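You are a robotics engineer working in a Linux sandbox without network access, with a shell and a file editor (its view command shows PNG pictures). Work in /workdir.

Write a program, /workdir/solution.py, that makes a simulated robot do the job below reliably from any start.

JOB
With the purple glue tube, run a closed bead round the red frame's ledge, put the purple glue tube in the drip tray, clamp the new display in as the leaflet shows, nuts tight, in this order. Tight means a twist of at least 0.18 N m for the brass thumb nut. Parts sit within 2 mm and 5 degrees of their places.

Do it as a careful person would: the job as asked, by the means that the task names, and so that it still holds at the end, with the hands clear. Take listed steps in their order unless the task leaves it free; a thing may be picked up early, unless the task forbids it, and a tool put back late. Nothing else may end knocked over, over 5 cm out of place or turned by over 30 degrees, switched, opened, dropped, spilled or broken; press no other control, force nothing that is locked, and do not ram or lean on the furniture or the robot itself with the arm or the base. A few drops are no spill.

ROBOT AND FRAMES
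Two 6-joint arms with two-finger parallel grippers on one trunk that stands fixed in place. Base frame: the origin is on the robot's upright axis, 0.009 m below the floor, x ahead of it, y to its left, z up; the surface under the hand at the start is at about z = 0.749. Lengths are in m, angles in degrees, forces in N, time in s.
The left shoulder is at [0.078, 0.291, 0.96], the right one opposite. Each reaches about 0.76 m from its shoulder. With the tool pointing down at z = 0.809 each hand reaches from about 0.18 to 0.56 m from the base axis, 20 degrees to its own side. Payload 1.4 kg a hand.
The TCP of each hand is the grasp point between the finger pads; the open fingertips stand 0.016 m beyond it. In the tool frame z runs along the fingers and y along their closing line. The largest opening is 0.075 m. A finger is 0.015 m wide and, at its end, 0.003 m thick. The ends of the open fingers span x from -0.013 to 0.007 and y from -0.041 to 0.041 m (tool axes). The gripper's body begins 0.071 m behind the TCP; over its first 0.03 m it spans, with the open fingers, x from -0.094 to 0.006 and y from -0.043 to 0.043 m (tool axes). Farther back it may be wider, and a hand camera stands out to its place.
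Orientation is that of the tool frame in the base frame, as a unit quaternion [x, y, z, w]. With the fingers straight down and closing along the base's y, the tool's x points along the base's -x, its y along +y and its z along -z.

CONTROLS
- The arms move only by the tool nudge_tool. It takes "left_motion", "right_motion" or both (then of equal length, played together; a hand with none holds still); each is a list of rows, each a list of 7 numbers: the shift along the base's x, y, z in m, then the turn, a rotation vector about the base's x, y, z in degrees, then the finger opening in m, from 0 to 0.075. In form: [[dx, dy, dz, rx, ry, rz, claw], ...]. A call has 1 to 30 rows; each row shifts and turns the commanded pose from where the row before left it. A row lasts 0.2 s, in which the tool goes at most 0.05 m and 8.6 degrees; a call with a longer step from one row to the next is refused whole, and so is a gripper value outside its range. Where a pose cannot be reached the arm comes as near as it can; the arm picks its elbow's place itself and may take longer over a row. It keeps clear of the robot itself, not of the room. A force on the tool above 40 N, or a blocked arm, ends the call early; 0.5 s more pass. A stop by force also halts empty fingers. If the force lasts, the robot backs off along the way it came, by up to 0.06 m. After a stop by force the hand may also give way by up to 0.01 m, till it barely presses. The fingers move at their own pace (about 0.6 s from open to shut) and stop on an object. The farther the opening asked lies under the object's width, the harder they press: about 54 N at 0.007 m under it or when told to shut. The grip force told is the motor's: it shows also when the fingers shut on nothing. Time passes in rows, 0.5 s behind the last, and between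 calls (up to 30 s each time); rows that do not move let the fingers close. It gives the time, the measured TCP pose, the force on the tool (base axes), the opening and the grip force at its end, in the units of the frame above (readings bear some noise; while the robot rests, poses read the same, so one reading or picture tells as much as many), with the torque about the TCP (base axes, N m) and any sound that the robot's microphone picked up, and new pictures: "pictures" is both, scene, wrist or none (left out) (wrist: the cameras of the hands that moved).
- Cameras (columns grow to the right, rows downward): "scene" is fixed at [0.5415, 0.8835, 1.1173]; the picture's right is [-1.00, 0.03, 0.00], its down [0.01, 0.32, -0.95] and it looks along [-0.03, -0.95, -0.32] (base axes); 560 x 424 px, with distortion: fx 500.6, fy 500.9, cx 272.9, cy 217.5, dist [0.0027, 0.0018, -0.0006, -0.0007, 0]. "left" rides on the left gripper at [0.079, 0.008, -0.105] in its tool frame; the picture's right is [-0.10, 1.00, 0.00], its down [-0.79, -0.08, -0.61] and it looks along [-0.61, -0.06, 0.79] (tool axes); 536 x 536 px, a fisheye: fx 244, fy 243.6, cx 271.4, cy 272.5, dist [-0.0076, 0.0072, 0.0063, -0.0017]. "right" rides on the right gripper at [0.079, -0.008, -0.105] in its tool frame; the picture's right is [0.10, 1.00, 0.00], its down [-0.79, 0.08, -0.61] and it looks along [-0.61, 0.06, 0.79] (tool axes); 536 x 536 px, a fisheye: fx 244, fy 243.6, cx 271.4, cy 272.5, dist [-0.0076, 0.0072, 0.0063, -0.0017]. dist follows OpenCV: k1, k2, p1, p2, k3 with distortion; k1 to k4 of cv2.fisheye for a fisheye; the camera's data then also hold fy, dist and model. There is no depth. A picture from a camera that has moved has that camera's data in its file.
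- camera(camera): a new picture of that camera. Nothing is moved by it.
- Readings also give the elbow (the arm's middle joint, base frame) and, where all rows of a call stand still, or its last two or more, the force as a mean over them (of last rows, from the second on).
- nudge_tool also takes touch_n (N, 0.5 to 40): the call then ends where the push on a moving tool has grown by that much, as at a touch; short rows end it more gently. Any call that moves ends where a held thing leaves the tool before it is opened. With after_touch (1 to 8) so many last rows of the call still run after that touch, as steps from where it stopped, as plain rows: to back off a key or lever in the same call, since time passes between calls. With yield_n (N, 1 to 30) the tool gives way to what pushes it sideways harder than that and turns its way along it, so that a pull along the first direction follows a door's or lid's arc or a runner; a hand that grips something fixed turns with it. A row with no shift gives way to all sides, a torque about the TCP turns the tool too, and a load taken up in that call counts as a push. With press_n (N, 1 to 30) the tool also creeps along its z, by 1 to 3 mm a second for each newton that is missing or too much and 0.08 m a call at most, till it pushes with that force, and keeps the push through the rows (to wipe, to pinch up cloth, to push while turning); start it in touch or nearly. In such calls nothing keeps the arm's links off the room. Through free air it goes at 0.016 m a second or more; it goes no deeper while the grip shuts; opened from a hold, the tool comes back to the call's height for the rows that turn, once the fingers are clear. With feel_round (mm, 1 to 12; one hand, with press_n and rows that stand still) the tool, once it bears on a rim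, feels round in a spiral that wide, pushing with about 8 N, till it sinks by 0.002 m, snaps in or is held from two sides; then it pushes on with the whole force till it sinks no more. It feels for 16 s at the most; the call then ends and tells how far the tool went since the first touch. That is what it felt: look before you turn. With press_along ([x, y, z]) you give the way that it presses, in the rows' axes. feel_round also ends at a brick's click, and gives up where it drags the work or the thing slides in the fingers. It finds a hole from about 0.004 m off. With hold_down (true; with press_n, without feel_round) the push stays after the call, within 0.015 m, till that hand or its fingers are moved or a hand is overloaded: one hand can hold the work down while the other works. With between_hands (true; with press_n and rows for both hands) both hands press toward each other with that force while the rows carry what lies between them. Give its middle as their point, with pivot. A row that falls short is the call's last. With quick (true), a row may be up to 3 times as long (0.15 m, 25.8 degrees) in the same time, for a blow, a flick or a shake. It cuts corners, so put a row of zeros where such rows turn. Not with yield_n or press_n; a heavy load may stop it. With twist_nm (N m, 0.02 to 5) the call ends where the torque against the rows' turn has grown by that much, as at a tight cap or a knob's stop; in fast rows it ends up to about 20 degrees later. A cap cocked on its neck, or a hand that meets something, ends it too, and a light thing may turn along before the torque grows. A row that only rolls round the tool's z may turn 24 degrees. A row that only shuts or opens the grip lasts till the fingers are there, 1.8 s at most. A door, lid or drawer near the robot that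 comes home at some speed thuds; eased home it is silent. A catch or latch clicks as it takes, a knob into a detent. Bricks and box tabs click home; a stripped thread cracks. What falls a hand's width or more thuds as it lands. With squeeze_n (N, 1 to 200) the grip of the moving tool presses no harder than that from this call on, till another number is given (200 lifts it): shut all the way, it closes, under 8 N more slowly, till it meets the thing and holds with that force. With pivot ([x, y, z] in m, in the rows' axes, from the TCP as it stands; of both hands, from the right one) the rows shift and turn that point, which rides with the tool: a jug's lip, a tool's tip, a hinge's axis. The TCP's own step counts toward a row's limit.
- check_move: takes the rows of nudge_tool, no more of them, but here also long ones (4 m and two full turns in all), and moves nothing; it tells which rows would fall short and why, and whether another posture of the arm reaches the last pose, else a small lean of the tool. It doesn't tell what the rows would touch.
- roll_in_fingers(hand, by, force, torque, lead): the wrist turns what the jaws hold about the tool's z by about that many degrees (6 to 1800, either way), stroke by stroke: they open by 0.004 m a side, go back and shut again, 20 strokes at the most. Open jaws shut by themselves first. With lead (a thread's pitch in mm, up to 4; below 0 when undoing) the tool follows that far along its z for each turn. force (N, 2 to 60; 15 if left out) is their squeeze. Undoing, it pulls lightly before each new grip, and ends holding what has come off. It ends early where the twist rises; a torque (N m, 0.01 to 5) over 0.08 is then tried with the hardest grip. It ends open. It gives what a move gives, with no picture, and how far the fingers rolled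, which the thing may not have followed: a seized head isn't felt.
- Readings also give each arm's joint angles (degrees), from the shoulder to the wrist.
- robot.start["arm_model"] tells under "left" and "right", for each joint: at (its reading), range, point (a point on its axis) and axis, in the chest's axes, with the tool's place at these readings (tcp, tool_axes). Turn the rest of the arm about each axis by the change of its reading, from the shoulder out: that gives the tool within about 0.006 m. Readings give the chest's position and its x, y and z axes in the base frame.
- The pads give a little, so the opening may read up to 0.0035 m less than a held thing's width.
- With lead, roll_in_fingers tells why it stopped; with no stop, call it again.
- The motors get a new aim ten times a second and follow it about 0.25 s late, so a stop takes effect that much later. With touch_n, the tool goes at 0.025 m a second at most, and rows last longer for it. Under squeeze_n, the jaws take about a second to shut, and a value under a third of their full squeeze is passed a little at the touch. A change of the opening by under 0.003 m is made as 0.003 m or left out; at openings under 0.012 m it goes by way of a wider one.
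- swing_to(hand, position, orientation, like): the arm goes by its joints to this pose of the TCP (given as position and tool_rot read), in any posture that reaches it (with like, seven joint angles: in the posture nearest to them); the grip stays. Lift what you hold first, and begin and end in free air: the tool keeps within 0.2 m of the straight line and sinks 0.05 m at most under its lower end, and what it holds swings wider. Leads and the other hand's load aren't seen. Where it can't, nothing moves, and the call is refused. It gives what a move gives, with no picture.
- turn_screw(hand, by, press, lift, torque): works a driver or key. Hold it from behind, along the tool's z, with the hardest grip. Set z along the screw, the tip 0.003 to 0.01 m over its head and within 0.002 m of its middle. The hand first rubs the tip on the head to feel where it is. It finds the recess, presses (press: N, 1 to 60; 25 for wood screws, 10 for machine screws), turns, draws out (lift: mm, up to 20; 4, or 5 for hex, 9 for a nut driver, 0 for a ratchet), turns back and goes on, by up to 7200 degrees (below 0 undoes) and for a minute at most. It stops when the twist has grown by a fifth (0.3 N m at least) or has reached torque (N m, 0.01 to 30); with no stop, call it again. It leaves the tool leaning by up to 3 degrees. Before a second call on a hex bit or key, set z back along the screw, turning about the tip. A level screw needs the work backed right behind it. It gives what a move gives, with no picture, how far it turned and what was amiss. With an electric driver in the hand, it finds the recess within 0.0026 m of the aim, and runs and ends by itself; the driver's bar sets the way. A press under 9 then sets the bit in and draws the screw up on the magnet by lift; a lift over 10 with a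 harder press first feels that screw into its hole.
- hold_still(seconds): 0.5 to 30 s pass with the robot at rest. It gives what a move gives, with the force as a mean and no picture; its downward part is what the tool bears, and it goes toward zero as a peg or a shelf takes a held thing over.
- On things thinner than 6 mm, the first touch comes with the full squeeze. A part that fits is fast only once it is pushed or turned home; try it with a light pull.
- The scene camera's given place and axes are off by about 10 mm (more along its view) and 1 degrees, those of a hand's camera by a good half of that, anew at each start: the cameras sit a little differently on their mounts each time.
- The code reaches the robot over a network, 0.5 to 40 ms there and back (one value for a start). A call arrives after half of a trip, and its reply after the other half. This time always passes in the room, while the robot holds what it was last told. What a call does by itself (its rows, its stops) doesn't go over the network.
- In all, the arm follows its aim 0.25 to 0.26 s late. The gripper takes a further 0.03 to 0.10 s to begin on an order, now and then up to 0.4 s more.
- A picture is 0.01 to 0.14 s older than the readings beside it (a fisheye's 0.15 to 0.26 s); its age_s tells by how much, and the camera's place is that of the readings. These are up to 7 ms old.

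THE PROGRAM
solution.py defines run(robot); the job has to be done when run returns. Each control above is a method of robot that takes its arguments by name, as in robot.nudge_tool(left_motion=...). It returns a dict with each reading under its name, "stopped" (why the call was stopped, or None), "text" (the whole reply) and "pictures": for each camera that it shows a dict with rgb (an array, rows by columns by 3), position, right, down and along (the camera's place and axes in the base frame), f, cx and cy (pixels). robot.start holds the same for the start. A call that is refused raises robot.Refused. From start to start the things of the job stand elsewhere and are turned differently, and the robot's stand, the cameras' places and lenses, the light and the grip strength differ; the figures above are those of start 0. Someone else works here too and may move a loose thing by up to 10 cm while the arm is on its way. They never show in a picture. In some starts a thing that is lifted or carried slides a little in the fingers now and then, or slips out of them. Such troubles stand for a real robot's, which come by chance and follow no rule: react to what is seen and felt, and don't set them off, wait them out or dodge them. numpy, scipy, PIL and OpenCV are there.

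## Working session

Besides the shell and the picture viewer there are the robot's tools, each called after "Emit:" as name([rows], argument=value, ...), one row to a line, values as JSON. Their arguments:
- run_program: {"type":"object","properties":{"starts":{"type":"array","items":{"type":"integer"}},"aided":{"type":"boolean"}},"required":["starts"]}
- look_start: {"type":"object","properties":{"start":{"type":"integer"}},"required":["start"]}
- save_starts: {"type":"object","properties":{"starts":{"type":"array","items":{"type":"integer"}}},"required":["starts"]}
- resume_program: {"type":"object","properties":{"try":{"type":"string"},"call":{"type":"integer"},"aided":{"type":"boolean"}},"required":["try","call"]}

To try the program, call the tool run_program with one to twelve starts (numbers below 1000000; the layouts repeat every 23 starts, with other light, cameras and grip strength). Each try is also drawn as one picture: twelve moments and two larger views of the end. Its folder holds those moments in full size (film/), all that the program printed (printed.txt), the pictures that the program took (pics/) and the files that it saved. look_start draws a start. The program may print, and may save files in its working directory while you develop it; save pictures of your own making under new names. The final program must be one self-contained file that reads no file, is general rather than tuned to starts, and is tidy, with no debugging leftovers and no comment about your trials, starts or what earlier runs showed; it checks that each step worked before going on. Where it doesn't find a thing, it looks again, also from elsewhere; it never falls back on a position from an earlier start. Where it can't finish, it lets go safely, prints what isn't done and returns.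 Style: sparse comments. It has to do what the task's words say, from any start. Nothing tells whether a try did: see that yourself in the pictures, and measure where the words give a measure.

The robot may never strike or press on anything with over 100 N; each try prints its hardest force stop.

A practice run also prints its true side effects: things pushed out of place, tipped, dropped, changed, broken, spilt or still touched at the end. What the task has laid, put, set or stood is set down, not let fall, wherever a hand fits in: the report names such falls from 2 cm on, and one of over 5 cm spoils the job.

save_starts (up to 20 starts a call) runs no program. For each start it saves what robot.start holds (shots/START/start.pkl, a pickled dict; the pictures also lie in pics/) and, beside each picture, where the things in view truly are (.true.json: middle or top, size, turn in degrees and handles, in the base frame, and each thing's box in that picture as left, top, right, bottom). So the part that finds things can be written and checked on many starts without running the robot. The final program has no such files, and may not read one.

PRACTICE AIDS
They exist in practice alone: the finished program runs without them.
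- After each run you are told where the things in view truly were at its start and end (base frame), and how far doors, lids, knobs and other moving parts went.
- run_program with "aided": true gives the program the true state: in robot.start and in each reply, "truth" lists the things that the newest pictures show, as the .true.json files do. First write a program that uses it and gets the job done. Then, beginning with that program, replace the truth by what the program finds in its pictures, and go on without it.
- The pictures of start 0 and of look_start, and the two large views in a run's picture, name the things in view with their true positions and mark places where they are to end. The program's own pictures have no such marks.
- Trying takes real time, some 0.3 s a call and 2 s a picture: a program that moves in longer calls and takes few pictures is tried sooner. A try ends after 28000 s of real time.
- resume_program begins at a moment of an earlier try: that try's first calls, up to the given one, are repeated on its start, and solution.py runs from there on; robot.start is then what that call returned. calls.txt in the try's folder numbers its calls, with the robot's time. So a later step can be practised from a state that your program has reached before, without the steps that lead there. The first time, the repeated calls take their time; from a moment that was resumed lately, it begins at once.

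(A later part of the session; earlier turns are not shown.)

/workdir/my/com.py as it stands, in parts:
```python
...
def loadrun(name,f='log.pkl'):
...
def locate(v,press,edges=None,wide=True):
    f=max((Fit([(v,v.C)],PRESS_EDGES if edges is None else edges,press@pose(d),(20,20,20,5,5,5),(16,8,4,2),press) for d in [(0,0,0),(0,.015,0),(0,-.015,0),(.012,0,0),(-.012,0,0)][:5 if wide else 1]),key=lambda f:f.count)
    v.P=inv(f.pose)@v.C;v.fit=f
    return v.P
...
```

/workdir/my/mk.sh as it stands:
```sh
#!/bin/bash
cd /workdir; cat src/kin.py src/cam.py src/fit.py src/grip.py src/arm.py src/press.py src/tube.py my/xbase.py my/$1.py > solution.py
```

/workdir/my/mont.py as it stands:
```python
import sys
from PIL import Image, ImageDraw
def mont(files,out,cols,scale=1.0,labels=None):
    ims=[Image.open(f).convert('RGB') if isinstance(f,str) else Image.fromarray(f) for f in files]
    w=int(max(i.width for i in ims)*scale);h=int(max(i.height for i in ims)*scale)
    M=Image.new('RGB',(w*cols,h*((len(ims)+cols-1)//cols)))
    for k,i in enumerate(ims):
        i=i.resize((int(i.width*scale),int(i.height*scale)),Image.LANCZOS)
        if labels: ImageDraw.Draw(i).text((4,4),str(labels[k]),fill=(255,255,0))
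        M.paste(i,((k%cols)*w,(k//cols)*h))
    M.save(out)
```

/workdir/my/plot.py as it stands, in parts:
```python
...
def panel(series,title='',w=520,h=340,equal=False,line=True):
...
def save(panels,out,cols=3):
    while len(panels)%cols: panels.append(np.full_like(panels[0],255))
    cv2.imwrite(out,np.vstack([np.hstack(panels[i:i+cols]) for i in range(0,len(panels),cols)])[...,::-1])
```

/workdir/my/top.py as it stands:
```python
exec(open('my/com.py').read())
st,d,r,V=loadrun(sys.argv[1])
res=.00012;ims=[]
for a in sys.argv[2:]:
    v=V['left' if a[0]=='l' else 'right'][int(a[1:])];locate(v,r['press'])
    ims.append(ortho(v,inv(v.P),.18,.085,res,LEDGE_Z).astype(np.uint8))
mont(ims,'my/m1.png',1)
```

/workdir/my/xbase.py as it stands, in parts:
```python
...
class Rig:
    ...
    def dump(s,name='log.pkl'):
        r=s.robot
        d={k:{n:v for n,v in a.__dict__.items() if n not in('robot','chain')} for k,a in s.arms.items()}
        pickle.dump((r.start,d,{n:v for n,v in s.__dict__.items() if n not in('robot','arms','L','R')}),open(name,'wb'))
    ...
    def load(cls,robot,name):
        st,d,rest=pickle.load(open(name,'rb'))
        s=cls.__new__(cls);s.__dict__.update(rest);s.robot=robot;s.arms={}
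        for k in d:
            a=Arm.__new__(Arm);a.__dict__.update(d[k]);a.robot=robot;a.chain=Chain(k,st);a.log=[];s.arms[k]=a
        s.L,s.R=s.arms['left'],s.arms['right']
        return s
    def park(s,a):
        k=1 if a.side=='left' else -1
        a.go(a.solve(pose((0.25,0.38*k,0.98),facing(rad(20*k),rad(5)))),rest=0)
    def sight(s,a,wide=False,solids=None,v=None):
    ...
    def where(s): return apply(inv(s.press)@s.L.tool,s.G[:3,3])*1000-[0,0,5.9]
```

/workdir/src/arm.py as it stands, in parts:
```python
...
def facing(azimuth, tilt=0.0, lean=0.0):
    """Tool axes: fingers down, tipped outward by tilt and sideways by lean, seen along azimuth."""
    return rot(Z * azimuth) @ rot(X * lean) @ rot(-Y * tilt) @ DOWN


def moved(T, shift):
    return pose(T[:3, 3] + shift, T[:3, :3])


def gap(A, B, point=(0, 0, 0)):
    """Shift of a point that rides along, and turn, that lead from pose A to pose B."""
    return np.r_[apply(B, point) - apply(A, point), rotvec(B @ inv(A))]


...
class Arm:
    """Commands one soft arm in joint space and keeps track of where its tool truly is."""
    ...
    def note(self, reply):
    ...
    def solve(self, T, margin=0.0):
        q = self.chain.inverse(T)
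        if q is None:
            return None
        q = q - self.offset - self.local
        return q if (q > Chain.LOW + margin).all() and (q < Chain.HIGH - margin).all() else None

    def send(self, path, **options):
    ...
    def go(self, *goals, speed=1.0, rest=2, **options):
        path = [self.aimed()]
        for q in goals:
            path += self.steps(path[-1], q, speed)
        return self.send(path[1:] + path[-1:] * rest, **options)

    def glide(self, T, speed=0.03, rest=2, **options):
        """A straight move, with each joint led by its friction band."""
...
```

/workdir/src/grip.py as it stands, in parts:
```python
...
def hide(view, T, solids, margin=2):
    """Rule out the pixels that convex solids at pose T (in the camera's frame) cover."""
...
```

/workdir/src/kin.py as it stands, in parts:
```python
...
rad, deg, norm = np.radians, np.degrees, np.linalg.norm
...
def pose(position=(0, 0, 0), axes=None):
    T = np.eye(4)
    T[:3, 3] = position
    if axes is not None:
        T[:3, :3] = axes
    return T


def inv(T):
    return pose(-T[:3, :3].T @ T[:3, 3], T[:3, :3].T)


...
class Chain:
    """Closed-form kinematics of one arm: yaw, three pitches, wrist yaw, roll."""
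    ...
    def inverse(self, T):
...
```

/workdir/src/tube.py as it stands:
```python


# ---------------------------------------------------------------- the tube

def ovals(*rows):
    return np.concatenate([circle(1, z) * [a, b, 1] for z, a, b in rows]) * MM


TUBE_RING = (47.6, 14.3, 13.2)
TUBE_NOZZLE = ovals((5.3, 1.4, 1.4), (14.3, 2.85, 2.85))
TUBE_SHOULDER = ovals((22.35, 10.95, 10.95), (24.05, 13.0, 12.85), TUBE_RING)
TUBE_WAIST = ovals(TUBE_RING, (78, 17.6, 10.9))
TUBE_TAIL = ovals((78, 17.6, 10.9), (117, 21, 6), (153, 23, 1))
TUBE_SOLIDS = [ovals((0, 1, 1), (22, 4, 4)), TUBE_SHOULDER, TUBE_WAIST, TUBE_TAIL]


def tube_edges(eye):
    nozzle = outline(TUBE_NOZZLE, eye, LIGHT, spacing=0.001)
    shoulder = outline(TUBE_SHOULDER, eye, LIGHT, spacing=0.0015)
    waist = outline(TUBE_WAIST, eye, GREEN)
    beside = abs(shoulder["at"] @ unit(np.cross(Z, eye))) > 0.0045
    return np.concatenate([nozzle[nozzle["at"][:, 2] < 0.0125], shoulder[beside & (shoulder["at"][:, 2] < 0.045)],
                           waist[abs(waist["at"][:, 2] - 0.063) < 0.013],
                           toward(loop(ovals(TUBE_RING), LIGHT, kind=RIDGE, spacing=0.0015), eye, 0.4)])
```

View /workdir/my/m1.png

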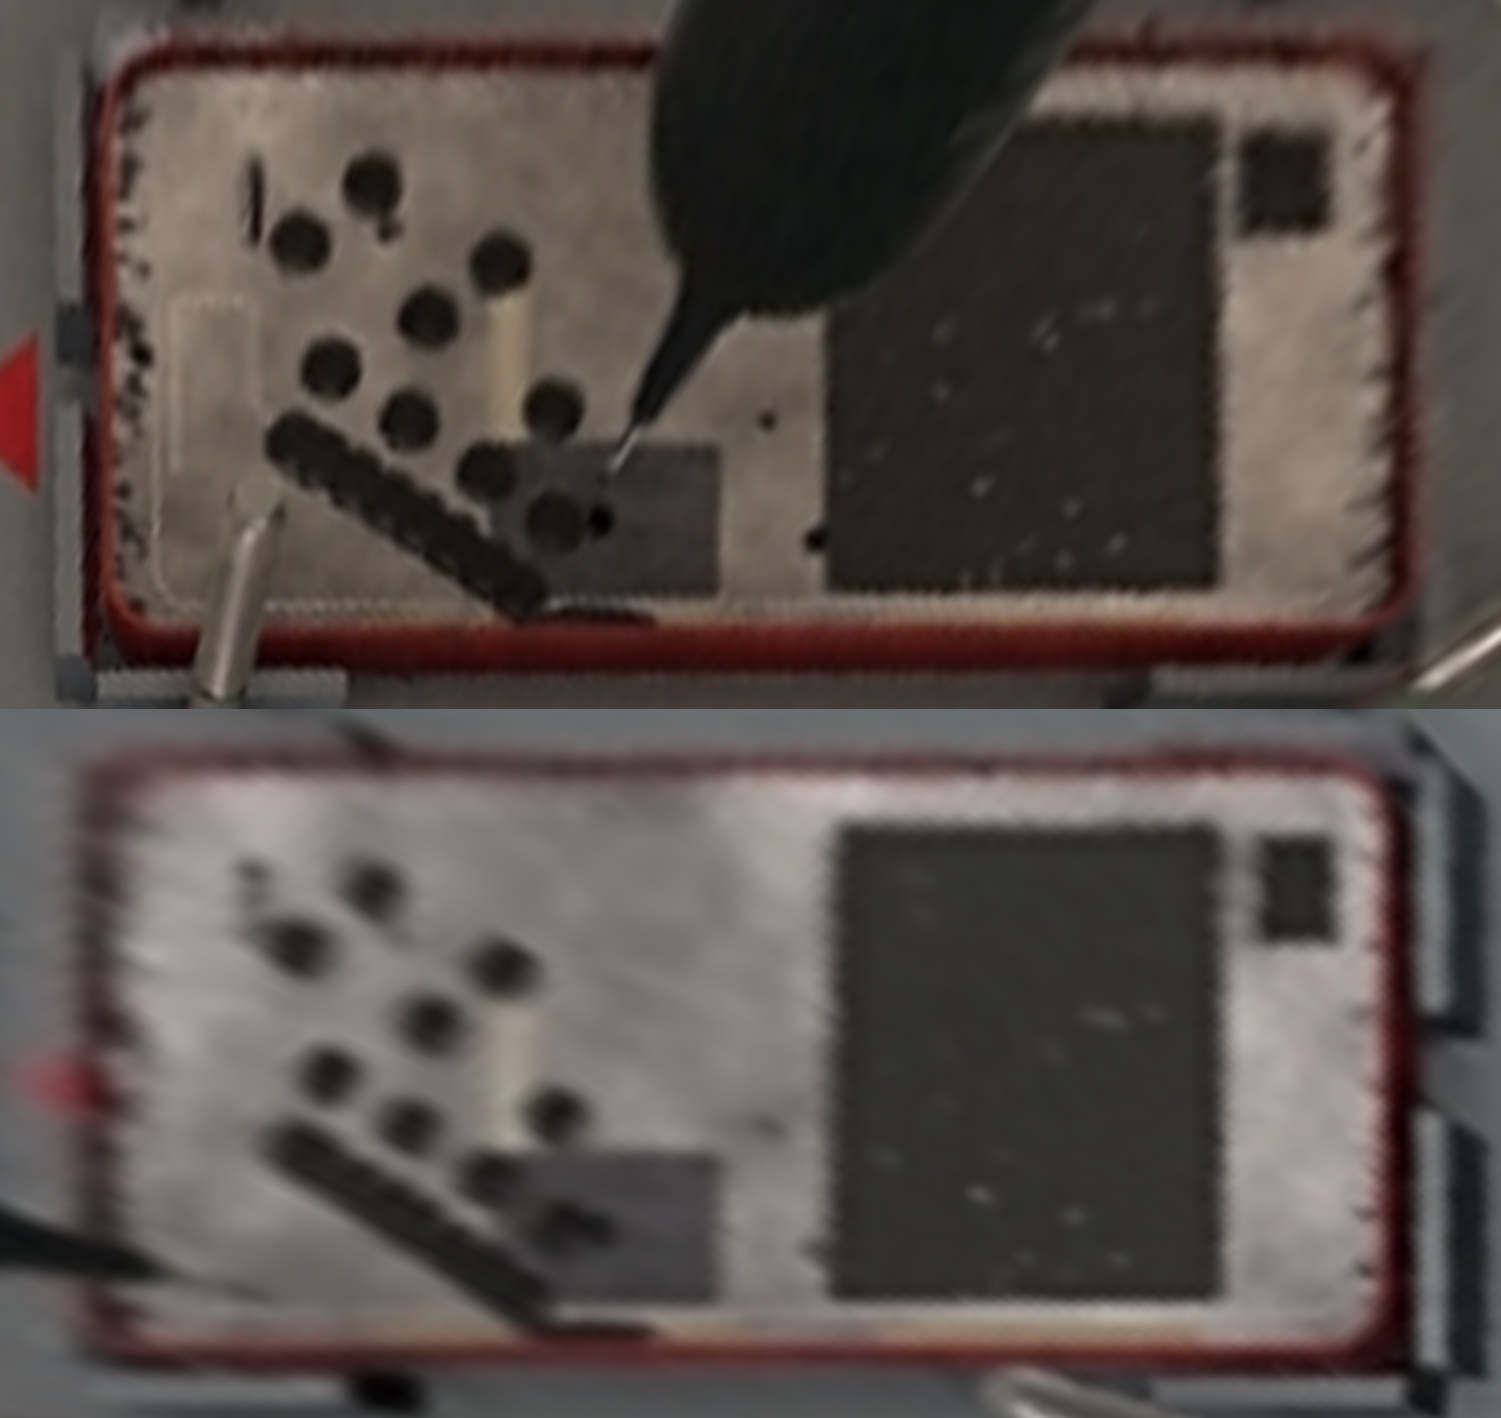

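```bash
cd /workdir && cat >> my/xbase.py <<'E'
def run(robot):
    g=Rig.load(robot,f'/workdir/runs/{FROM}') if FROM else Rig(robot)
    try: main(g,g.L,g.R,robot)
    finally: g.dump()
E
python - <<'E'
import glob,cv2,numpy as np,sys
sys.path.insert(0,'my')
from mont import mont
k=lambda f:int(f.split('/')[-1].split('_')[0])
L=sorted(glob.glob('runs/012_start21/pics/*left.png'),key=k);R=sorted(glob.glob('runs/012_start21/pics/*right.png'),key=k)
up=lambda f:cv2.imread(f)[::-1,::-1,::-1]
ims=[cv2.resize(up(R[-1])[270:410,60:260],None,fx=4,fy=4,interpolation=2)]+[cv2.resize(up(f)[y:y+140,x:x+200],None,fx=4,fy=4,interpolation=2) for f,x,y in[(L[-1],240,350),(L[-4],220,350),(L[-7],140,360)]]
mont([(i*1.4).clip(0,255).astype(np.uint8) for i in ims],'my/m0.png',2)
E
```

```text
(no output)
```

View /workdir/my/m0.png

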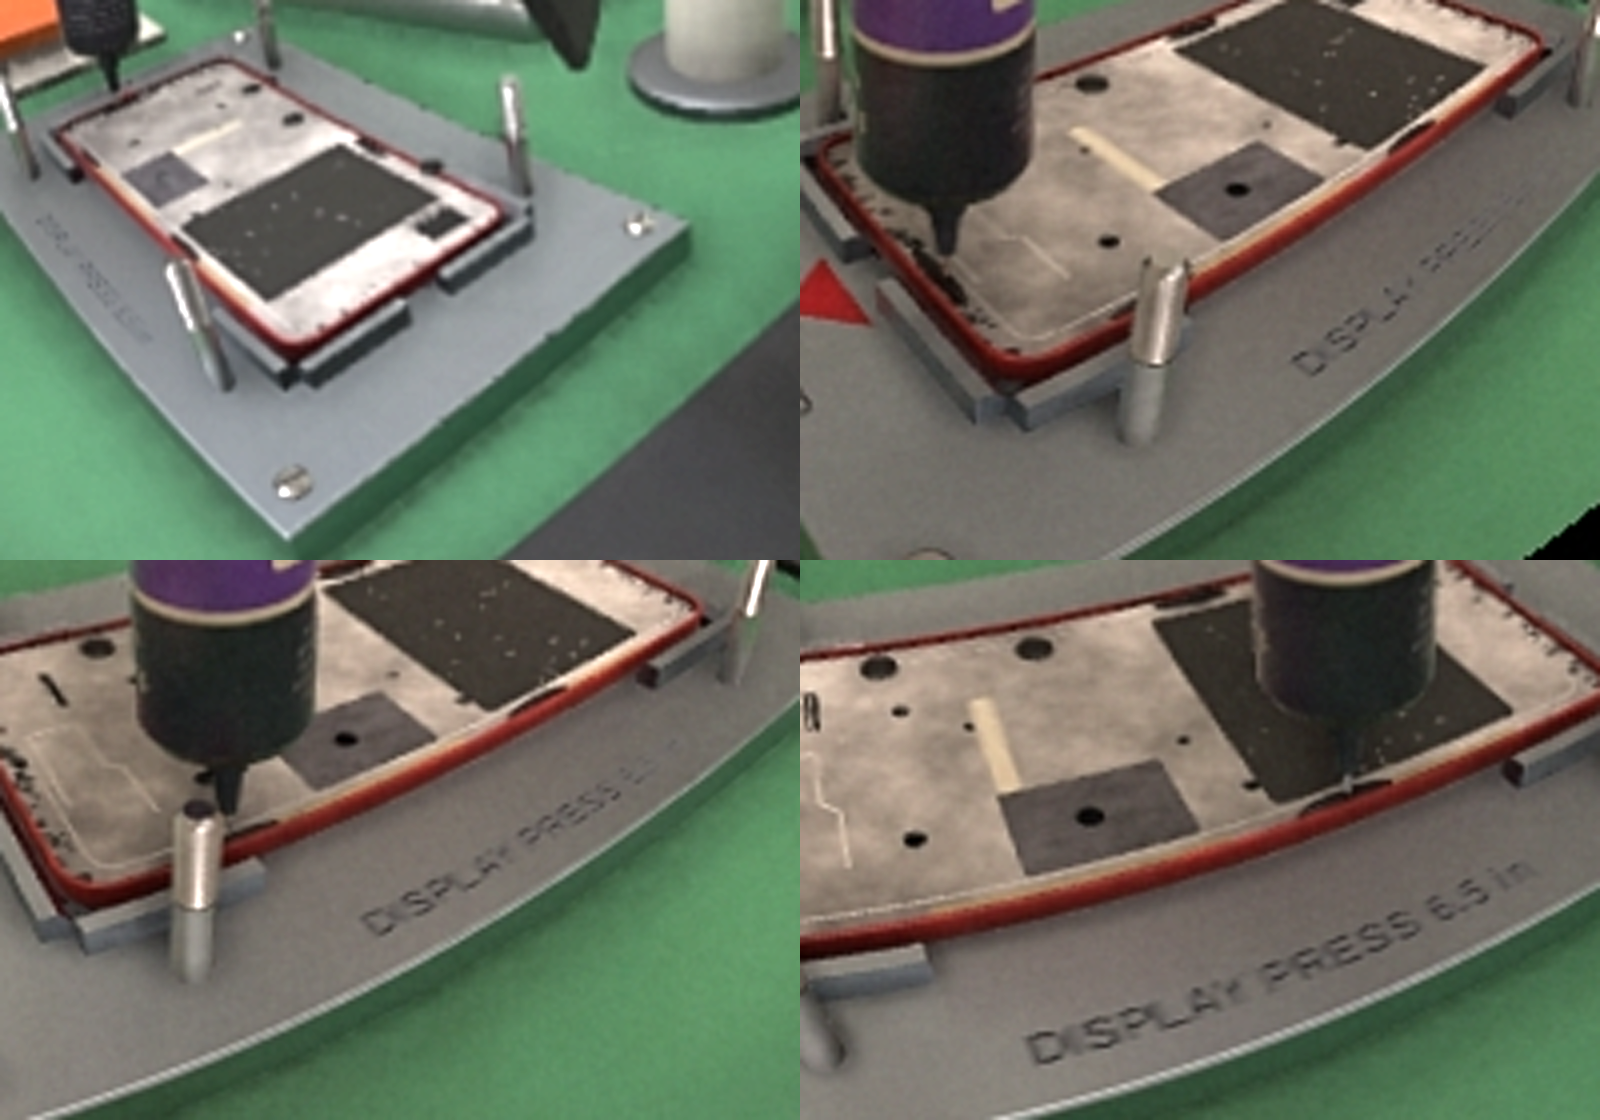

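```bash
cd /workdir && tail -1 runs/012_start21/calls.txt; cat > my/e8.py <<'E'
FROM='010_start21/log.pkl'
def main(g,a,b,robot):
    b.note(robot.start);b.aim=b.read;P=g.press[:3,3]
    for d,az,t in [((0.05,-.03,.09),30,10),((0.07,.02,.07),10,0),((0.07,.0,.035),0,0),((0.09,-.02,.02),0,10)]:
        q=b.solve(pose(P+d,facing(rad(az),rad(t),rad(12))))
        if q is None: print('no',d);continue
        b.go(q,speed=.5);g.sight(b,True)
E
my/mk.sh e8
```

```text
184 224.7 s nudge_tool
```

Emit:
resume_program(try="012_start21", call=184)

```text
start 21: the program ran to its end; ended at 231 s after 4 calls; force stops 0; side effects: dp glue is still touched; picture: runs/013_start21/film.png
truly, at the start (base frame, m): purple glue tube middle [0.571, -0.009, 0.827], turned -19.0 degrees; red frame middle [0.411, 0.048, 0.754], turned -179.0 degrees; drip top [0.555, 0.175, 0.742], turned -73.0 degrees; new display middle [0.298, 0.295, 0.752], turned 179.0 degrees; rubber press pad middle [0.403, 0.293, 0.755], turned -91.0 degrees; clear press plate middle [0.541, -0.16, 0.768], turned 13.0 degrees; brass thumb nut middle [0.346, -0.326, 0.745], turned 74.0 degrees; brass thumb nut middle [0.286, -0.042, 0.745], turned 67.0 degrees; brass thumb nut middle [0.272, -0.234, 0.745], turned 43.0 degrees; brass thumb nut middle [0.314, 0.129, 0.745], turned 165.0 degrees; clamp rest middle [0.443, -0.187, 0.745], turned -93.0 degrees; display rest middle [0.348, 0.294, 0.745], turned -91.0 degrees; drip tray middle [0.555, 0.175, 0.747], turned -73.0 degrees; glue stand middle [0.571, -0.009, 0.769], turned -109.0 degrees; teal mister middle [0.448, -0.417, 0.793], turned -89.0 degrees; blue swab tube middle [0.548, -0.4, 0.779], turned -89.0 degrees
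truly, at the end (base frame, m): purple glue tube middle [0.396, 0.222, 0.888], turned -25.0 degrees; red frame middle [0.411, 0.048, 0.754], turned -179.0 degrees; drip top [0.555, 0.175, 0.742], turned -73.0 degrees; new display middle [0.298, 0.295, 0.752], turned 179.0 degrees; rubber press pad middle [0.403, 0.293, 0.755], turned -91.0 degrees; clear press plate middle [0.541, -0.16, 0.768], turned 13.0 degrees; brass thumb nut middle [0.346, -0.326, 0.745], turned 74.0 degrees; brass thumb nut middle [0.286, -0.042, 0.745], turned 67.0 degrees; brass thumb nut middle [0.272, -0.234, 0.745], turned 43.0 degrees; brass thumb nut middle [0.314, 0.129, 0.745], turned 165.0 degrees; glue stand middle [0.571, -0.009, 0.769], turned -109.0 degrees; drip tray middle [0.555, 0.175, 0.747], turned -73.0 degrees; display rest middle [0.348, 0.294, 0.745], turned -91.0 degrees; clamp rest middle [0.443, -0.187, 0.745], turned -93.0 degrees; leaflet middle [0.775, 0.076, 0.871], turned -97.0 degrees; blue port board middle [0.459, 0.577, 0.754], turned -89.0 degrees
sight right 441 0.98 [-1.88  5.09  2.1 ] [-0.76 -0.03  0.62]
no (0.07, 0.02, 0.07)
no (0.07, 0.0, 0.035)
sight right 349 0.96 [-3.69  2.93  0.3 ] [-0.26  0.58  0.61]
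```

```bash
cd /workdir && python my/top.py 013_start21 r-1 r-2
```

```text
(no output)
```

View /workdir/my/m1.png

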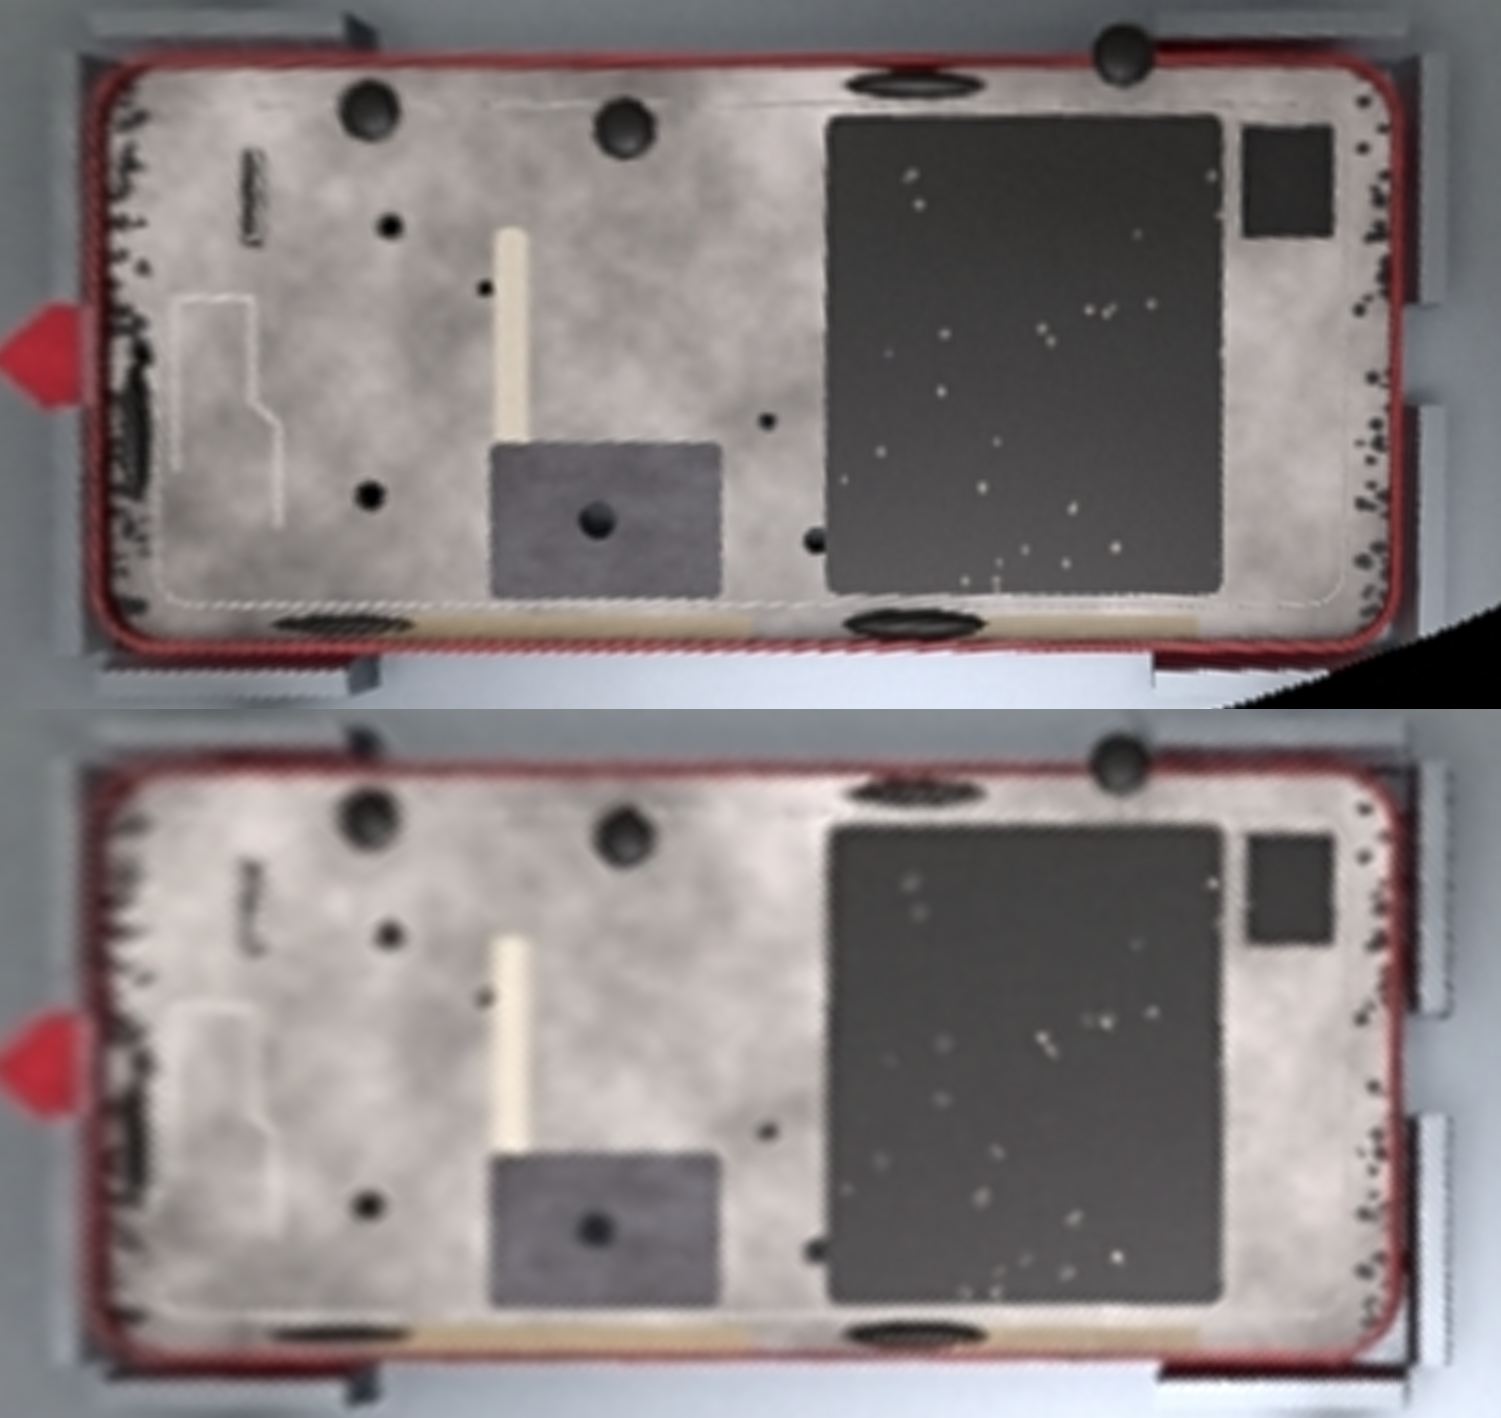

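```bash
cd /workdir
cat > my/e9.py <<'E'
FROM='010_start21/log.pkl'
def main(g,a,b,robot):
    g.G=pickle.load(open('/tmp/tubeG.pkl','rb'));g.park(b);g.tags=[]
    a.glide(moved(a.tool,[0.01,0,.01]))
    mid=rad([0,-.6,-.45,-.2,0,0])
    def look(t): a.look();g.tags.append(t)
    a.send([a.q+mid]*3);look('0')
    for j in (0,4,5,3,1):
        e=np.eye(6)[j]
        for s in (1,-1):
            for k in range(3):
                r=a.q+mid+e*s*a.REST*.7;a.send([r,r+e*s*(rad(.5)+a.BAND),r,r]);look(f'j{j} pulse{s}')
            a.send([r]*6);look('  wait')
            a.send([a.q+mid]*3);look('  zero')
            a.send([a.q+mid-e*s*a.REST]*3);look('  opp')
            a.send([a.q+mid+e*s*a.REST]*3);look('  same')
E
my/mk.sh e9
cat > my/t19.py <<'E'
exec(open('my/com.py').read())
st,d,r,V=loadrun(sys.argv[1]);c=Chain('left',pickle.load(open('shots/21/start.pkl','rb')));off=d['left']['offset']+d['left']['local']
prev=None
for v,t in zip(V['left'],r['tags']):
    hide(v,inv(v.H)@r['G'],TUBE_SOLIDS);locate(v,r['press'],wide=False)
    T=r['press']@v.P@inv(v.H);e=gap(v.tool,T,r['G'][:3,3])
    if prev is None: e0=e;prev=v.q
    print(f'{t:12s}',deg(v.q-prev),deg(c.inverse(v.aim)-v.q),(e-e0)[:3]*1000,deg((e-e0)[3:]));prev=v.q
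E
```

```text
(no output)
```

Emit:
resume_program(try="010_start21", call=38)

```text
start 21: the program ran to its end; ended at 149 s after 144 calls; force stops 0; side effects: dp glue is still touched; picture: runs/014_start21/film.png
truly, at the start (base frame, m): purple glue tube middle [0.571, -0.009, 0.827], turned -19.0 degrees; red frame middle [0.411, 0.048, 0.754], turned -179.0 degrees; drip top [0.555, 0.175, 0.742], turned -73.0 degrees; new display middle [0.298, 0.295, 0.752], turned 179.0 degrees; rubber press pad middle [0.403, 0.293, 0.755], turned -91.0 degrees; clear press plate middle [0.541, -0.16, 0.768], turned 13.0 degrees; brass thumb nut middle [0.346, -0.326, 0.745], turned 74.0 degrees; brass thumb nut middle [0.286, -0.042, 0.745], turned 67.0 degrees; brass thumb nut middle [0.272, -0.234, 0.745], turned 43.0 degrees; brass thumb nut middle [0.314, 0.129, 0.745], turned 165.0 degrees; clamp rest middle [0.443, -0.187, 0.745], turned -93.0 degrees; display rest middle [0.348, 0.294, 0.745], turned -91.0 degrees; drip tray middle [0.555, 0.175, 0.747], turned -73.0 degrees; glue stand middle [0.571, -0.009, 0.769], turned -109.0 degrees; teal mister middle [0.448, -0.417, 0.793], turned -89.0 degrees; blue swab tube middle [0.548, -0.4, 0.779], turned -89.0 degrees
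truly, at the end (base frame, m): purple glue tube middle [0.409, 0.022, 0.86], turned -22.0 degrees; red frame middle [0.411, 0.048, 0.754], turned -179.0 degrees; drip top [0.555, 0.175, 0.742], turned -73.0 degrees; new display middle [0.298, 0.295, 0.752], turned 179.0 degrees; rubber press pad middle [0.403, 0.293, 0.755], turned -91.0 degrees; clear press plate middle [0.541, -0.16, 0.768], turned 13.0 degrees; brass thumb nut middle [0.346, -0.326, 0.745], turned 74.0 degrees; brass thumb nut middle [0.286, -0.042, 0.745], turned 67.0 degrees; brass thumb nut middle [0.272, -0.234, 0.745], turned 43.0 degrees; brass thumb nut middle [0.314, 0.129, 0.745], turned 165.0 degrees; glue stand middle [0.571, -0.009, 0.769], turned -109.0 degrees; drip tray middle [0.555, 0.175, 0.747], turned -73.0 degrees; clamp rest middle [0.443, -0.187, 0.745], turned -93.0 degrees; cleaning caddy middle [0.329, -0.499, 0.755], turned -89.0 degrees; teal mister middle [0.448, -0.417, 0.793], turned -89.0 degrees; yellow lens brush middle [0.439, -0.497, 0.791], turned -89.0 degrees
```

```bash
cd /workdir && python my/t19.py 014_start21
```

```text
0            [0. 0. 0. 0. 0. 0.] [ 0.16 -0.59 -0.35 -0.26 -0.09  0.05] [0. 0. 0.] [0. 0. 0.]
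j0 pulse1    [ 0.03 -0.    0.01 -0.    0.01 -0.04] [ 0.11 -0.6  -0.46 -0.2  -0.01  0.04] [-0.11 -0.16  0.  ] [ 0.03 -0.01 -0.05]
j0 pulse1    [ 0.01  0.01 -0.01 -0.   -0.    0.  ] [ 0.13 -0.61 -0.44 -0.2   0.   -0.  ] [-0.19 -0.16 -0.  ] [ 0.03 -0.   -0.05]
j0 pulse1    [-0.01 -0.01  0.01  0.    0.   -0.  ] [ 0.15 -0.59 -0.46 -0.2  -0.    0.  ] [-0.11 -0.15  0.01] [ 0.03 -0.   -0.04]
  wait       [0. 0. 0. 0. 0. 0.] [ 0.15 -0.59 -0.46 -0.2  -0.    0.  ] [-0.11 -0.15  0.01] [ 0.02 -0.01 -0.05]
  zero       [-0.06  0.01 -0.01 -0.    0.   -0.02] [ 0.06 -0.61 -0.44 -0.2  -0.    0.02] [0.15 0.31 0.01] [ 0.04 -0.01 -0.  ]
  opp        [-0.15 -0.02  0.01  0.01 -0.01  0.04] [-0.05 -0.58 -0.46 -0.21  0.01 -0.04] [ 0.85  1.17 -0.08] [ 0.02 -0.    0.18]
  same       [ 0.14 -0.03  0.05 -0.06 -0.03  0.  ] [ 0.06 -0.57 -0.5  -0.14  0.03 -0.  ] [ 0.24  0.37 -0.11] [0.07 0.01 0.06]
j0 pulse-1   [-0.19  0.02 -0.03  0.07  0.03 -0.02] [ 0.05 -0.62 -0.42 -0.27 -0.03  0.02] [0.54 0.4  0.01] [ 0.03 -0.03  0.05]
j0 pulse-1   [-0.33  0.02 -0.03  0.01 -0.02  0.02] [ 0.19 -0.62 -0.42 -0.21  0.02 -0.02] [0.69 0.76 0.03] [ 0.   -0.02  0.12]
j0 pulse-1   [-0.27 -0.   -0.01 -0.02 -0.03 -0.02] [ 0.13 -0.6  -0.44 -0.18  0.03  0.02] [ 0.72  1.14 -0.08] [ 0.06 -0.06  0.15]
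  wait       [0. 0. 0. 0. 0. 0.] [ 0.13 -0.6  -0.44 -0.18  0.03  0.02] [ 0.72  1.14 -0.08] [ 0.06 -0.06  0.16]
  zero       [-0.04 -0.01 -0.01  0.    0.02 -0.01] [ 0.04 -0.59 -0.44 -0.2  -0.02  0.01] [ 0.83  1.36 -0.18] [ 0.07 -0.04  0.18]
  opp        [ 0.06 -0.01  0.01  0.01  0.03 -0.01] [ 0.14 -0.59 -0.46 -0.21 -0.03  0.01] [ 0.58  0.89 -0.15] [ 0.04 -0.04  0.09]
  same       [-0.07  0.02 -0.   -0.02 -0.03  0.01] [-0.13 -0.62 -0.45 -0.18  0.03 -0.01] [ 0.94  1.44 -0.1 ] [ 0.06 -0.06  0.19]
j4 pulse1    [ 0.1  -0.    0.01  0.03  0.1   0.02] [-0.1  -0.6  -0.46 -0.23  0.14 -0.02] [ 0.57  0.66 -0.01] [ 0.03 -0.03  0.1 ]
j4 pulse1    [ 0.02 -0.01  0.01 -0.02  0.02  0.01] [-0.02 -0.59 -0.46 -0.18  0.23 -0.01] [ 0.42  0.5  -0.05] [ 0.02 -0.02  0.08]
j4 pulse1    [-0.06  0.01 -0.01  0.01  0.12  0.  ] [ 0.06 -0.61 -0.44 -0.21  0.12 -0.  ] [0.83 0.97 0.06] [ 0.01 -0.05  0.15]
  wait       [0. 0. 0. 0. 0. 0.] [ 0.06 -0.61 -0.44 -0.21  0.12 -0.  ] [0.84 0.97 0.05] [ 0.01 -0.05  0.16]
  zero       [-0.05  0.   -0.   -0.    0.02 -0.01] [ 0.05 -0.6  -0.45 -0.2  -0.02  0.01] [1.04 1.27 0.04] [ 0.02 -0.05  0.19]
  opp        [-0.   -0.01  0.   -0.04 -0.    0.01] [ 0.   -0.59 -0.45 -0.16 -0.35 -0.01] [ 0.91  1.37 -0.1 ] [ 0.04 -0.03  0.2 ]
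  same       [ 0.06  0.01 -0.01  0.03 -0.02  0.  ] [-0.06 -0.61 -0.44 -0.23  0.37 -0.  ] [0.76 0.96 0.04] [ 0.02 -0.04  0.15]
j4 pulse-1   [-0.02 -0.03  0.02  0.02 -0.23 -0.01] [ 0.02 -0.57 -0.47 -0.22 -0.02  0.01] [ 0.87  0.91 -0.08] [ 0.01 -0.07  0.14]
j4 pulse-1   [-0.01  0.01 -0.   -0.   -0.29 -0.01] [ 0.01 -0.61 -0.45 -0.2   0.05  0.01] [1.07 1.21 0.02] [ 0.03 -0.1   0.19]
j4 pulse-1   [-0.   -0.01  0.04 -0.09 -0.21  0.01] [ 0.   -0.59 -0.49 -0.11 -0.04 -0.01] [ 0.84  1.14 -0.11] [ 0.05 -0.01  0.18]
  wait       [0. 0. 0. 0. 0. 0.] [ 0.   -0.59 -0.49 -0.11 -0.04 -0.01] [ 0.83  1.14 -0.09] [0.05 0.01 0.17]
  zero       [0. 0. 0. 0. 0. 0.] [ 0.   -0.6  -0.45 -0.2  -0.    0.  ] [ 0.84  1.14 -0.1 ] [0.04 0.   0.17]
  opp        [ 0.07 -0.01 -0.    0.   -0.    0.03] [-0.07 -0.59 -0.45 -0.2   0.35 -0.03] [ 0.47  0.69 -0.18] [0.03 0.03 0.11]
  same       [ 0.04  0.01  0.   -0.01 -0.09  0.06] [-0.04 -0.61 -0.45 -0.19 -0.26 -0.06] [ 0.44  0.62 -0.1 ] [ 0.03 -0.01  0.19]
j5 pulse1    [-0.09 -0.   -0.04  0.09  0.09  0.14] [ 0.09 -0.6  -0.41 -0.29 -0.09  0.07] [ 0.76  0.94 -0.16] [ 0.01 -0.03  0.16]
j5 pulse1    [-0.03  0.   -0.   -0.01  0.03  0.13] [ 0.03 -0.6  -0.45 -0.19 -0.03  0.08] [ 0.83  1.04 -0.21] [-0.01 -0.02  0.17]
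j5 pulse1    [ 0.01 -0.01  0.01  0.01 -0.03  0.15] [-0.01 -0.59 -0.46 -0.21  0.03  0.06] [ 0.93  1.08 -0.16] [ 0.02 -0.04  0.17]
  wait       [0. 0. 0. 0. 0. 0.] [-0.01 -0.59 -0.46 -0.21  0.03  0.06] [ 0.92  1.08 -0.14] [ 0.02 -0.04  0.17]
  zero       [0. 0. 0. 0. 0. 0.] [-0.   -0.6  -0.45 -0.2   0.   -0.  ] [ 0.93  1.08 -0.15] [ 0.02 -0.03  0.17]
  opp        [ 0.    0.   -0.   -0.02 -0.04 -0.02] [-0.   -0.6  -0.45 -0.18  0.04 -0.28] [ 0.94  1.27 -0.16] [ 0.06 -0.04  0.18]
  same       [-0.03  0.01 -0.01  0.01  0.06  0.01] [ 0.03 -0.61 -0.44 -0.21 -0.06  0.29] [ 0.96  1.19 -0.16] [ 0.02 -0.03  0.18]
j5 pulse-1   [ 0.03  0.    0.03 -0.07 -0.01 -0.32] [-0.03 -0.6  -0.48 -0.13  0.01  0.11] [ 0.75  1.05 -0.15] [ 0.03 -0.01  0.13]
j5 pulse-1   [-0.01  0.   -0.03  0.06  0.   -0.29] [ 0.01 -0.6  -0.42 -0.26 -0.    0.08] [ 0.83  1.12 -0.19] [ 0.04 -0.02  0.16]
j5 pulse-1   [ 0.    0.   -0.01  0.03 -0.02 -0.24] [-0.   -0.6  -0.44 -0.23  0.02  0.03] [ 0.89  1.02 -0.17] [ 0.   -0.04  0.21]
  wait       [0. 0. 0. 0. 0. 0.] [-0.   -0.6  -0.44 -0.23  0.02  0.03] [ 0.89  1.03 -0.18] [-0.   -0.04  0.2 ]
  zero       [0. 0. 0. 0. 0. 0.] [ 0.   -0.6  -0.45 -0.2   0.    0.  ] [ 0.89  1.02 -0.17] [-0.   -0.04  0.19]
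  opp        [ 0.01 -0.    0.04 -0.06  0.    0.01] [-0.01 -0.6  -0.49 -0.14 -0.    0.29] [ 0.82  0.98 -0.14] [ 0.01 -0.01  0.18]
  same       [ 0.   -0.   -0.03  0.06 -0.03 -0.08] [-0.   -0.6  -0.42 -0.26  0.03 -0.22] [ 0.95  1.2  -0.17] [ 0.07 -0.06  0.17]
j3 pulse1    [ 0.    0.02  0.01 -0.01  0.03  0.08] [-0.   -0.62 -0.46  0.16 -0.03 -0.08] [ 0.84  0.87 -0.1 ] [ 0.02 -0.03  0.2 ]
j3 pulse1    [ 0.   -0.02  0.02  0.09 -0.   -0.02] [-0.   -0.58 -0.47  0.06  0.    0.02] [ 0.78  0.94 -0.14] [ 0.01 -0.01  0.16]
j3 pulse1    [-0.05  0.01  0.01  0.23  0.01  0.01] [ 0.05 -0.61 -0.46 -0.08 -0.01 -0.01] [1.17 1.07 0.02] [-0.01 -0.04  0.22]
  wait       [0. 0. 0. 0. 0. 0.] [ 0.05 -0.61 -0.46 -0.08 -0.01 -0.01] [1.18 1.06 0.01] [-0.01 -0.05  0.22]
  zero       [ 0.01  0.01 -0.01 -0.   -0.    0.  ] [-0.01 -0.61 -0.44 -0.2   0.   -0.  ] [1.1  1.06 0.  ] [-0.01 -0.03  0.21]
  opp        [-0.01  0.01 -0.01  0.    0.01 -0.06] [ 0.01 -0.61 -0.44 -0.7  -0.01  0.06] [1.14 1.21 0.01] [ 0.03 -0.06  0.18]
  same       [ 0.   -0.    0.02 -0.   -0.01  0.05] [-0.   -0.6  -0.47  0.3   0.01 -0.05] [1.2  1.05 0.09] [-0.01 -0.05  0.22]
j3 pulse-1   [-0.    0.   -0.04 -0.    0.   -0.05] [ 0.   -0.6  -0.41 -0.55 -0.    0.05] [1.18 1.18 0.03] [ 0.01 -0.08  0.17]
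j3 pulse-1   [-0.01  0.    0.03 -0.11  0.02  0.02] [ 0.01 -0.6  -0.48 -0.44 -0.02 -0.02] [1.12 1.16 0.07] [-0.01 -0.04  0.19]
j3 pulse-1   [ 0.01 -0.03 -0.03 -0.11 -0.01 -0.04] [-0.01 -0.57 -0.42 -0.44  0.01  0.04] [ 1.    1.33 -0.28] [ 0.07 -0.01  0.16]
  wait       [0. 0. 0. 0. 0. 0.] [-0.01 -0.57 -0.42 -0.44  0.01  0.04] [ 1.01  1.33 -0.28] [ 0.08 -0.    0.17]
  zero       [ 0.02 -0.    0.01  0.    0.    0.01] [-0.02 -0.6  -0.46 -0.2  -0.   -0.01] [ 0.92  1.14 -0.28] [ 0.06 -0.02  0.14]
  opp        [-0.02 -0.    0.    0.    0.   -0.01] [ 0.02 -0.6  -0.45  0.3  -0.    0.01] [ 1.01  1.23 -0.28] [ 0.07 -0.01  0.15]
  same       [ 0.01  0.01 -0.01 -0.   -0.    0.  ] [-0.01 -0.61 -0.44 -0.7   0.   -0.  ] [ 0.92  1.22 -0.29] [ 0.08 -0.01  0.16]
j1 pulse1    [-0.02  0.12  0.03  0.01  0.    0.09] [ 0.02 -0.23 -0.48 -0.21 -0.   -0.09] [1.21 0.96 0.07] [-0.06 -0.06  0.23]
j1 pulse1    [-0.01  0.18 -0.02  0.    0.03 -0.12] [ 0.01 -0.29 -0.43 -0.2  -0.03  0.12] [1.23 1.19 0.19] [ 0.   -0.06  0.14]
j1 pulse1    [ 0.09  0.29  0.01 -0.02 -0.08  0.08] [-0.09 -0.4  -0.46 -0.18  0.08 -0.08] [0.89 0.83 0.05] [-0.   -0.07  0.17]
  wait       [0. 0. 0. 0. 0. 0.] [-0.09 -0.4  -0.46 -0.18  0.08 -0.08] [0.89 0.82 0.05] [-0.01 -0.07  0.17]
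  zero       [0. 0. 0. 0. 0. 0.] [ 0.   -0.6  -0.45 -0.2   0.   -0.  ] [0.89 0.83 0.05] [-0.01 -0.07  0.17]
  opp        [-0.06 -0.05  0.    0.02  0.03 -0.07] [ 0.06 -1.25 -0.45 -0.22 -0.03  0.07] [ 1.13  1.3  -0.26] [ 0.05 -0.05  0.16]
  same       [-0.01  0.07 -0.    0.01 -0.03  0.03] [ 0.01  0.03 -0.45 -0.21  0.03 -0.03] [1.43 1.22 0.27] [-0.   -0.12  0.23]
j1 pulse-1   [-0.02 -0.47 -0.02 -0.03  0.01  0.01] [ 0.02 -0.62 -0.43 -0.17 -0.01 -0.01] [ 1.16  1.5  -0.07] [ 0.06 -0.03  0.23]
j1 pulse-1   [ 0.02 -0.54  0.    0.03  0.01 -0.04] [-0.02 -0.55 -0.45 -0.23 -0.01  0.04] [1.21 1.28 0.17] [ 0.06 -0.08  0.17]
j1 pulse-1   [ 0.05 -0.7   0.01 -0.02 -0.02  0.05] [-0.05 -0.39 -0.46 -0.18  0.02 -0.05] [0.9  0.96 0.16] [ 0.05 -0.06  0.12]
  wait       [0. 0. 0. 0. 0. 0.] [-0.05 -0.39 -0.46 -0.18  0.02 -0.05] [0.9  0.96 0.16] [ 0.05 -0.06  0.12]
  zero       [ 0.01 -0.01 -0.    0.    0.    0.01] [-0.01 -0.59 -0.45 -0.2  -0.   -0.01] [0.79 0.88 0.09] [ 0.06 -0.05  0.12]
  opp        [ 0.05  0.02  0.01 -0.01 -0.07  0.01] [-0.05  0.08 -0.46 -0.19  0.07 -0.01] [0.79 0.7  0.35] [ 0.06 -0.1   0.12]
  same       [-0.03 -0.06  0.03 -0.07  0.12  0.04] [ 0.03 -1.24 -0.48 -0.13 -0.12 -0.04] [ 0.42  0.59 -0.19] [0.05 0.03 0.08]
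```

```bash
cd /workdir
cat > my/e10.py <<'E'
FROM=None
def main(g,a,b,robot):
    rng=np.random.default_rng(int(robot.start['left_position'][0]*1e4));g.park(b);g.tags=[]
    q=a.solve(pose((0.42,0.10,0.93),facing(rad(20),rad(55))));a.go(q,rest=4)
    mid=rad([0,-.5,-.35,0,0,0])
    for k in range(260):
        way=np.where(rng.random(6)<0.6,rng.choice([-1,1],6),np.sign(q-a.q))
        if k%5: way=last
        last=way
        on=np.array([1,0,0,1,1,1]) if k%130<80 else np.ones(6)
        h=rng.uniform(0,1,6)*(a.BAND+rad(.9))*way*on
        p=np.maximum(abs(h),rng.uniform(0,1,6)*(a.BAND+rad([1,1,1,2,2,2])))*way*on
        r=a.q+mid
        a.send([r+p,r+h,r+h]);g.tags.append((deg(h),deg(p),deg(a.q+mid-r)))
E
my/mk.sh e10
cat > my/t20.py <<'E'
exec(open('my/com.py').read())
P=[]
for s in sys.argv[1:]:
    st,d,r,V=loadrun(s);h,p,x=np.array(r['tags']).transpose(1,0,2)
    same=np.r_[np.zeros((1,6),bool),h[1:]*h[:-1]>0]
    for j in range(6):
        a=same[:,j]&(abs(p-h)[:,j]<.15);P.append(panel([(h[a,j],x[a,j])],f'{s} j{j} hold only',line=False,w=420,h=280))
    for j in range(6):
        B=deg(Arm.BAND[j]);P.append(panel([(p[a,j],x[a,j]) for a in [same[:,j]&(abs(p-h)[:,j]>.15)&(abs(h[:,j])>=lo)&(abs(h[:,j])<hi) for lo,hi in[(0,.5*B),(.5*B,B),(B,B+.45),(B+.45,9)]]],f'j{j} by kick',line=False,w=420,h=280))
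save(P,'my/m0.png',6)
E
```

```text
(no output)
```

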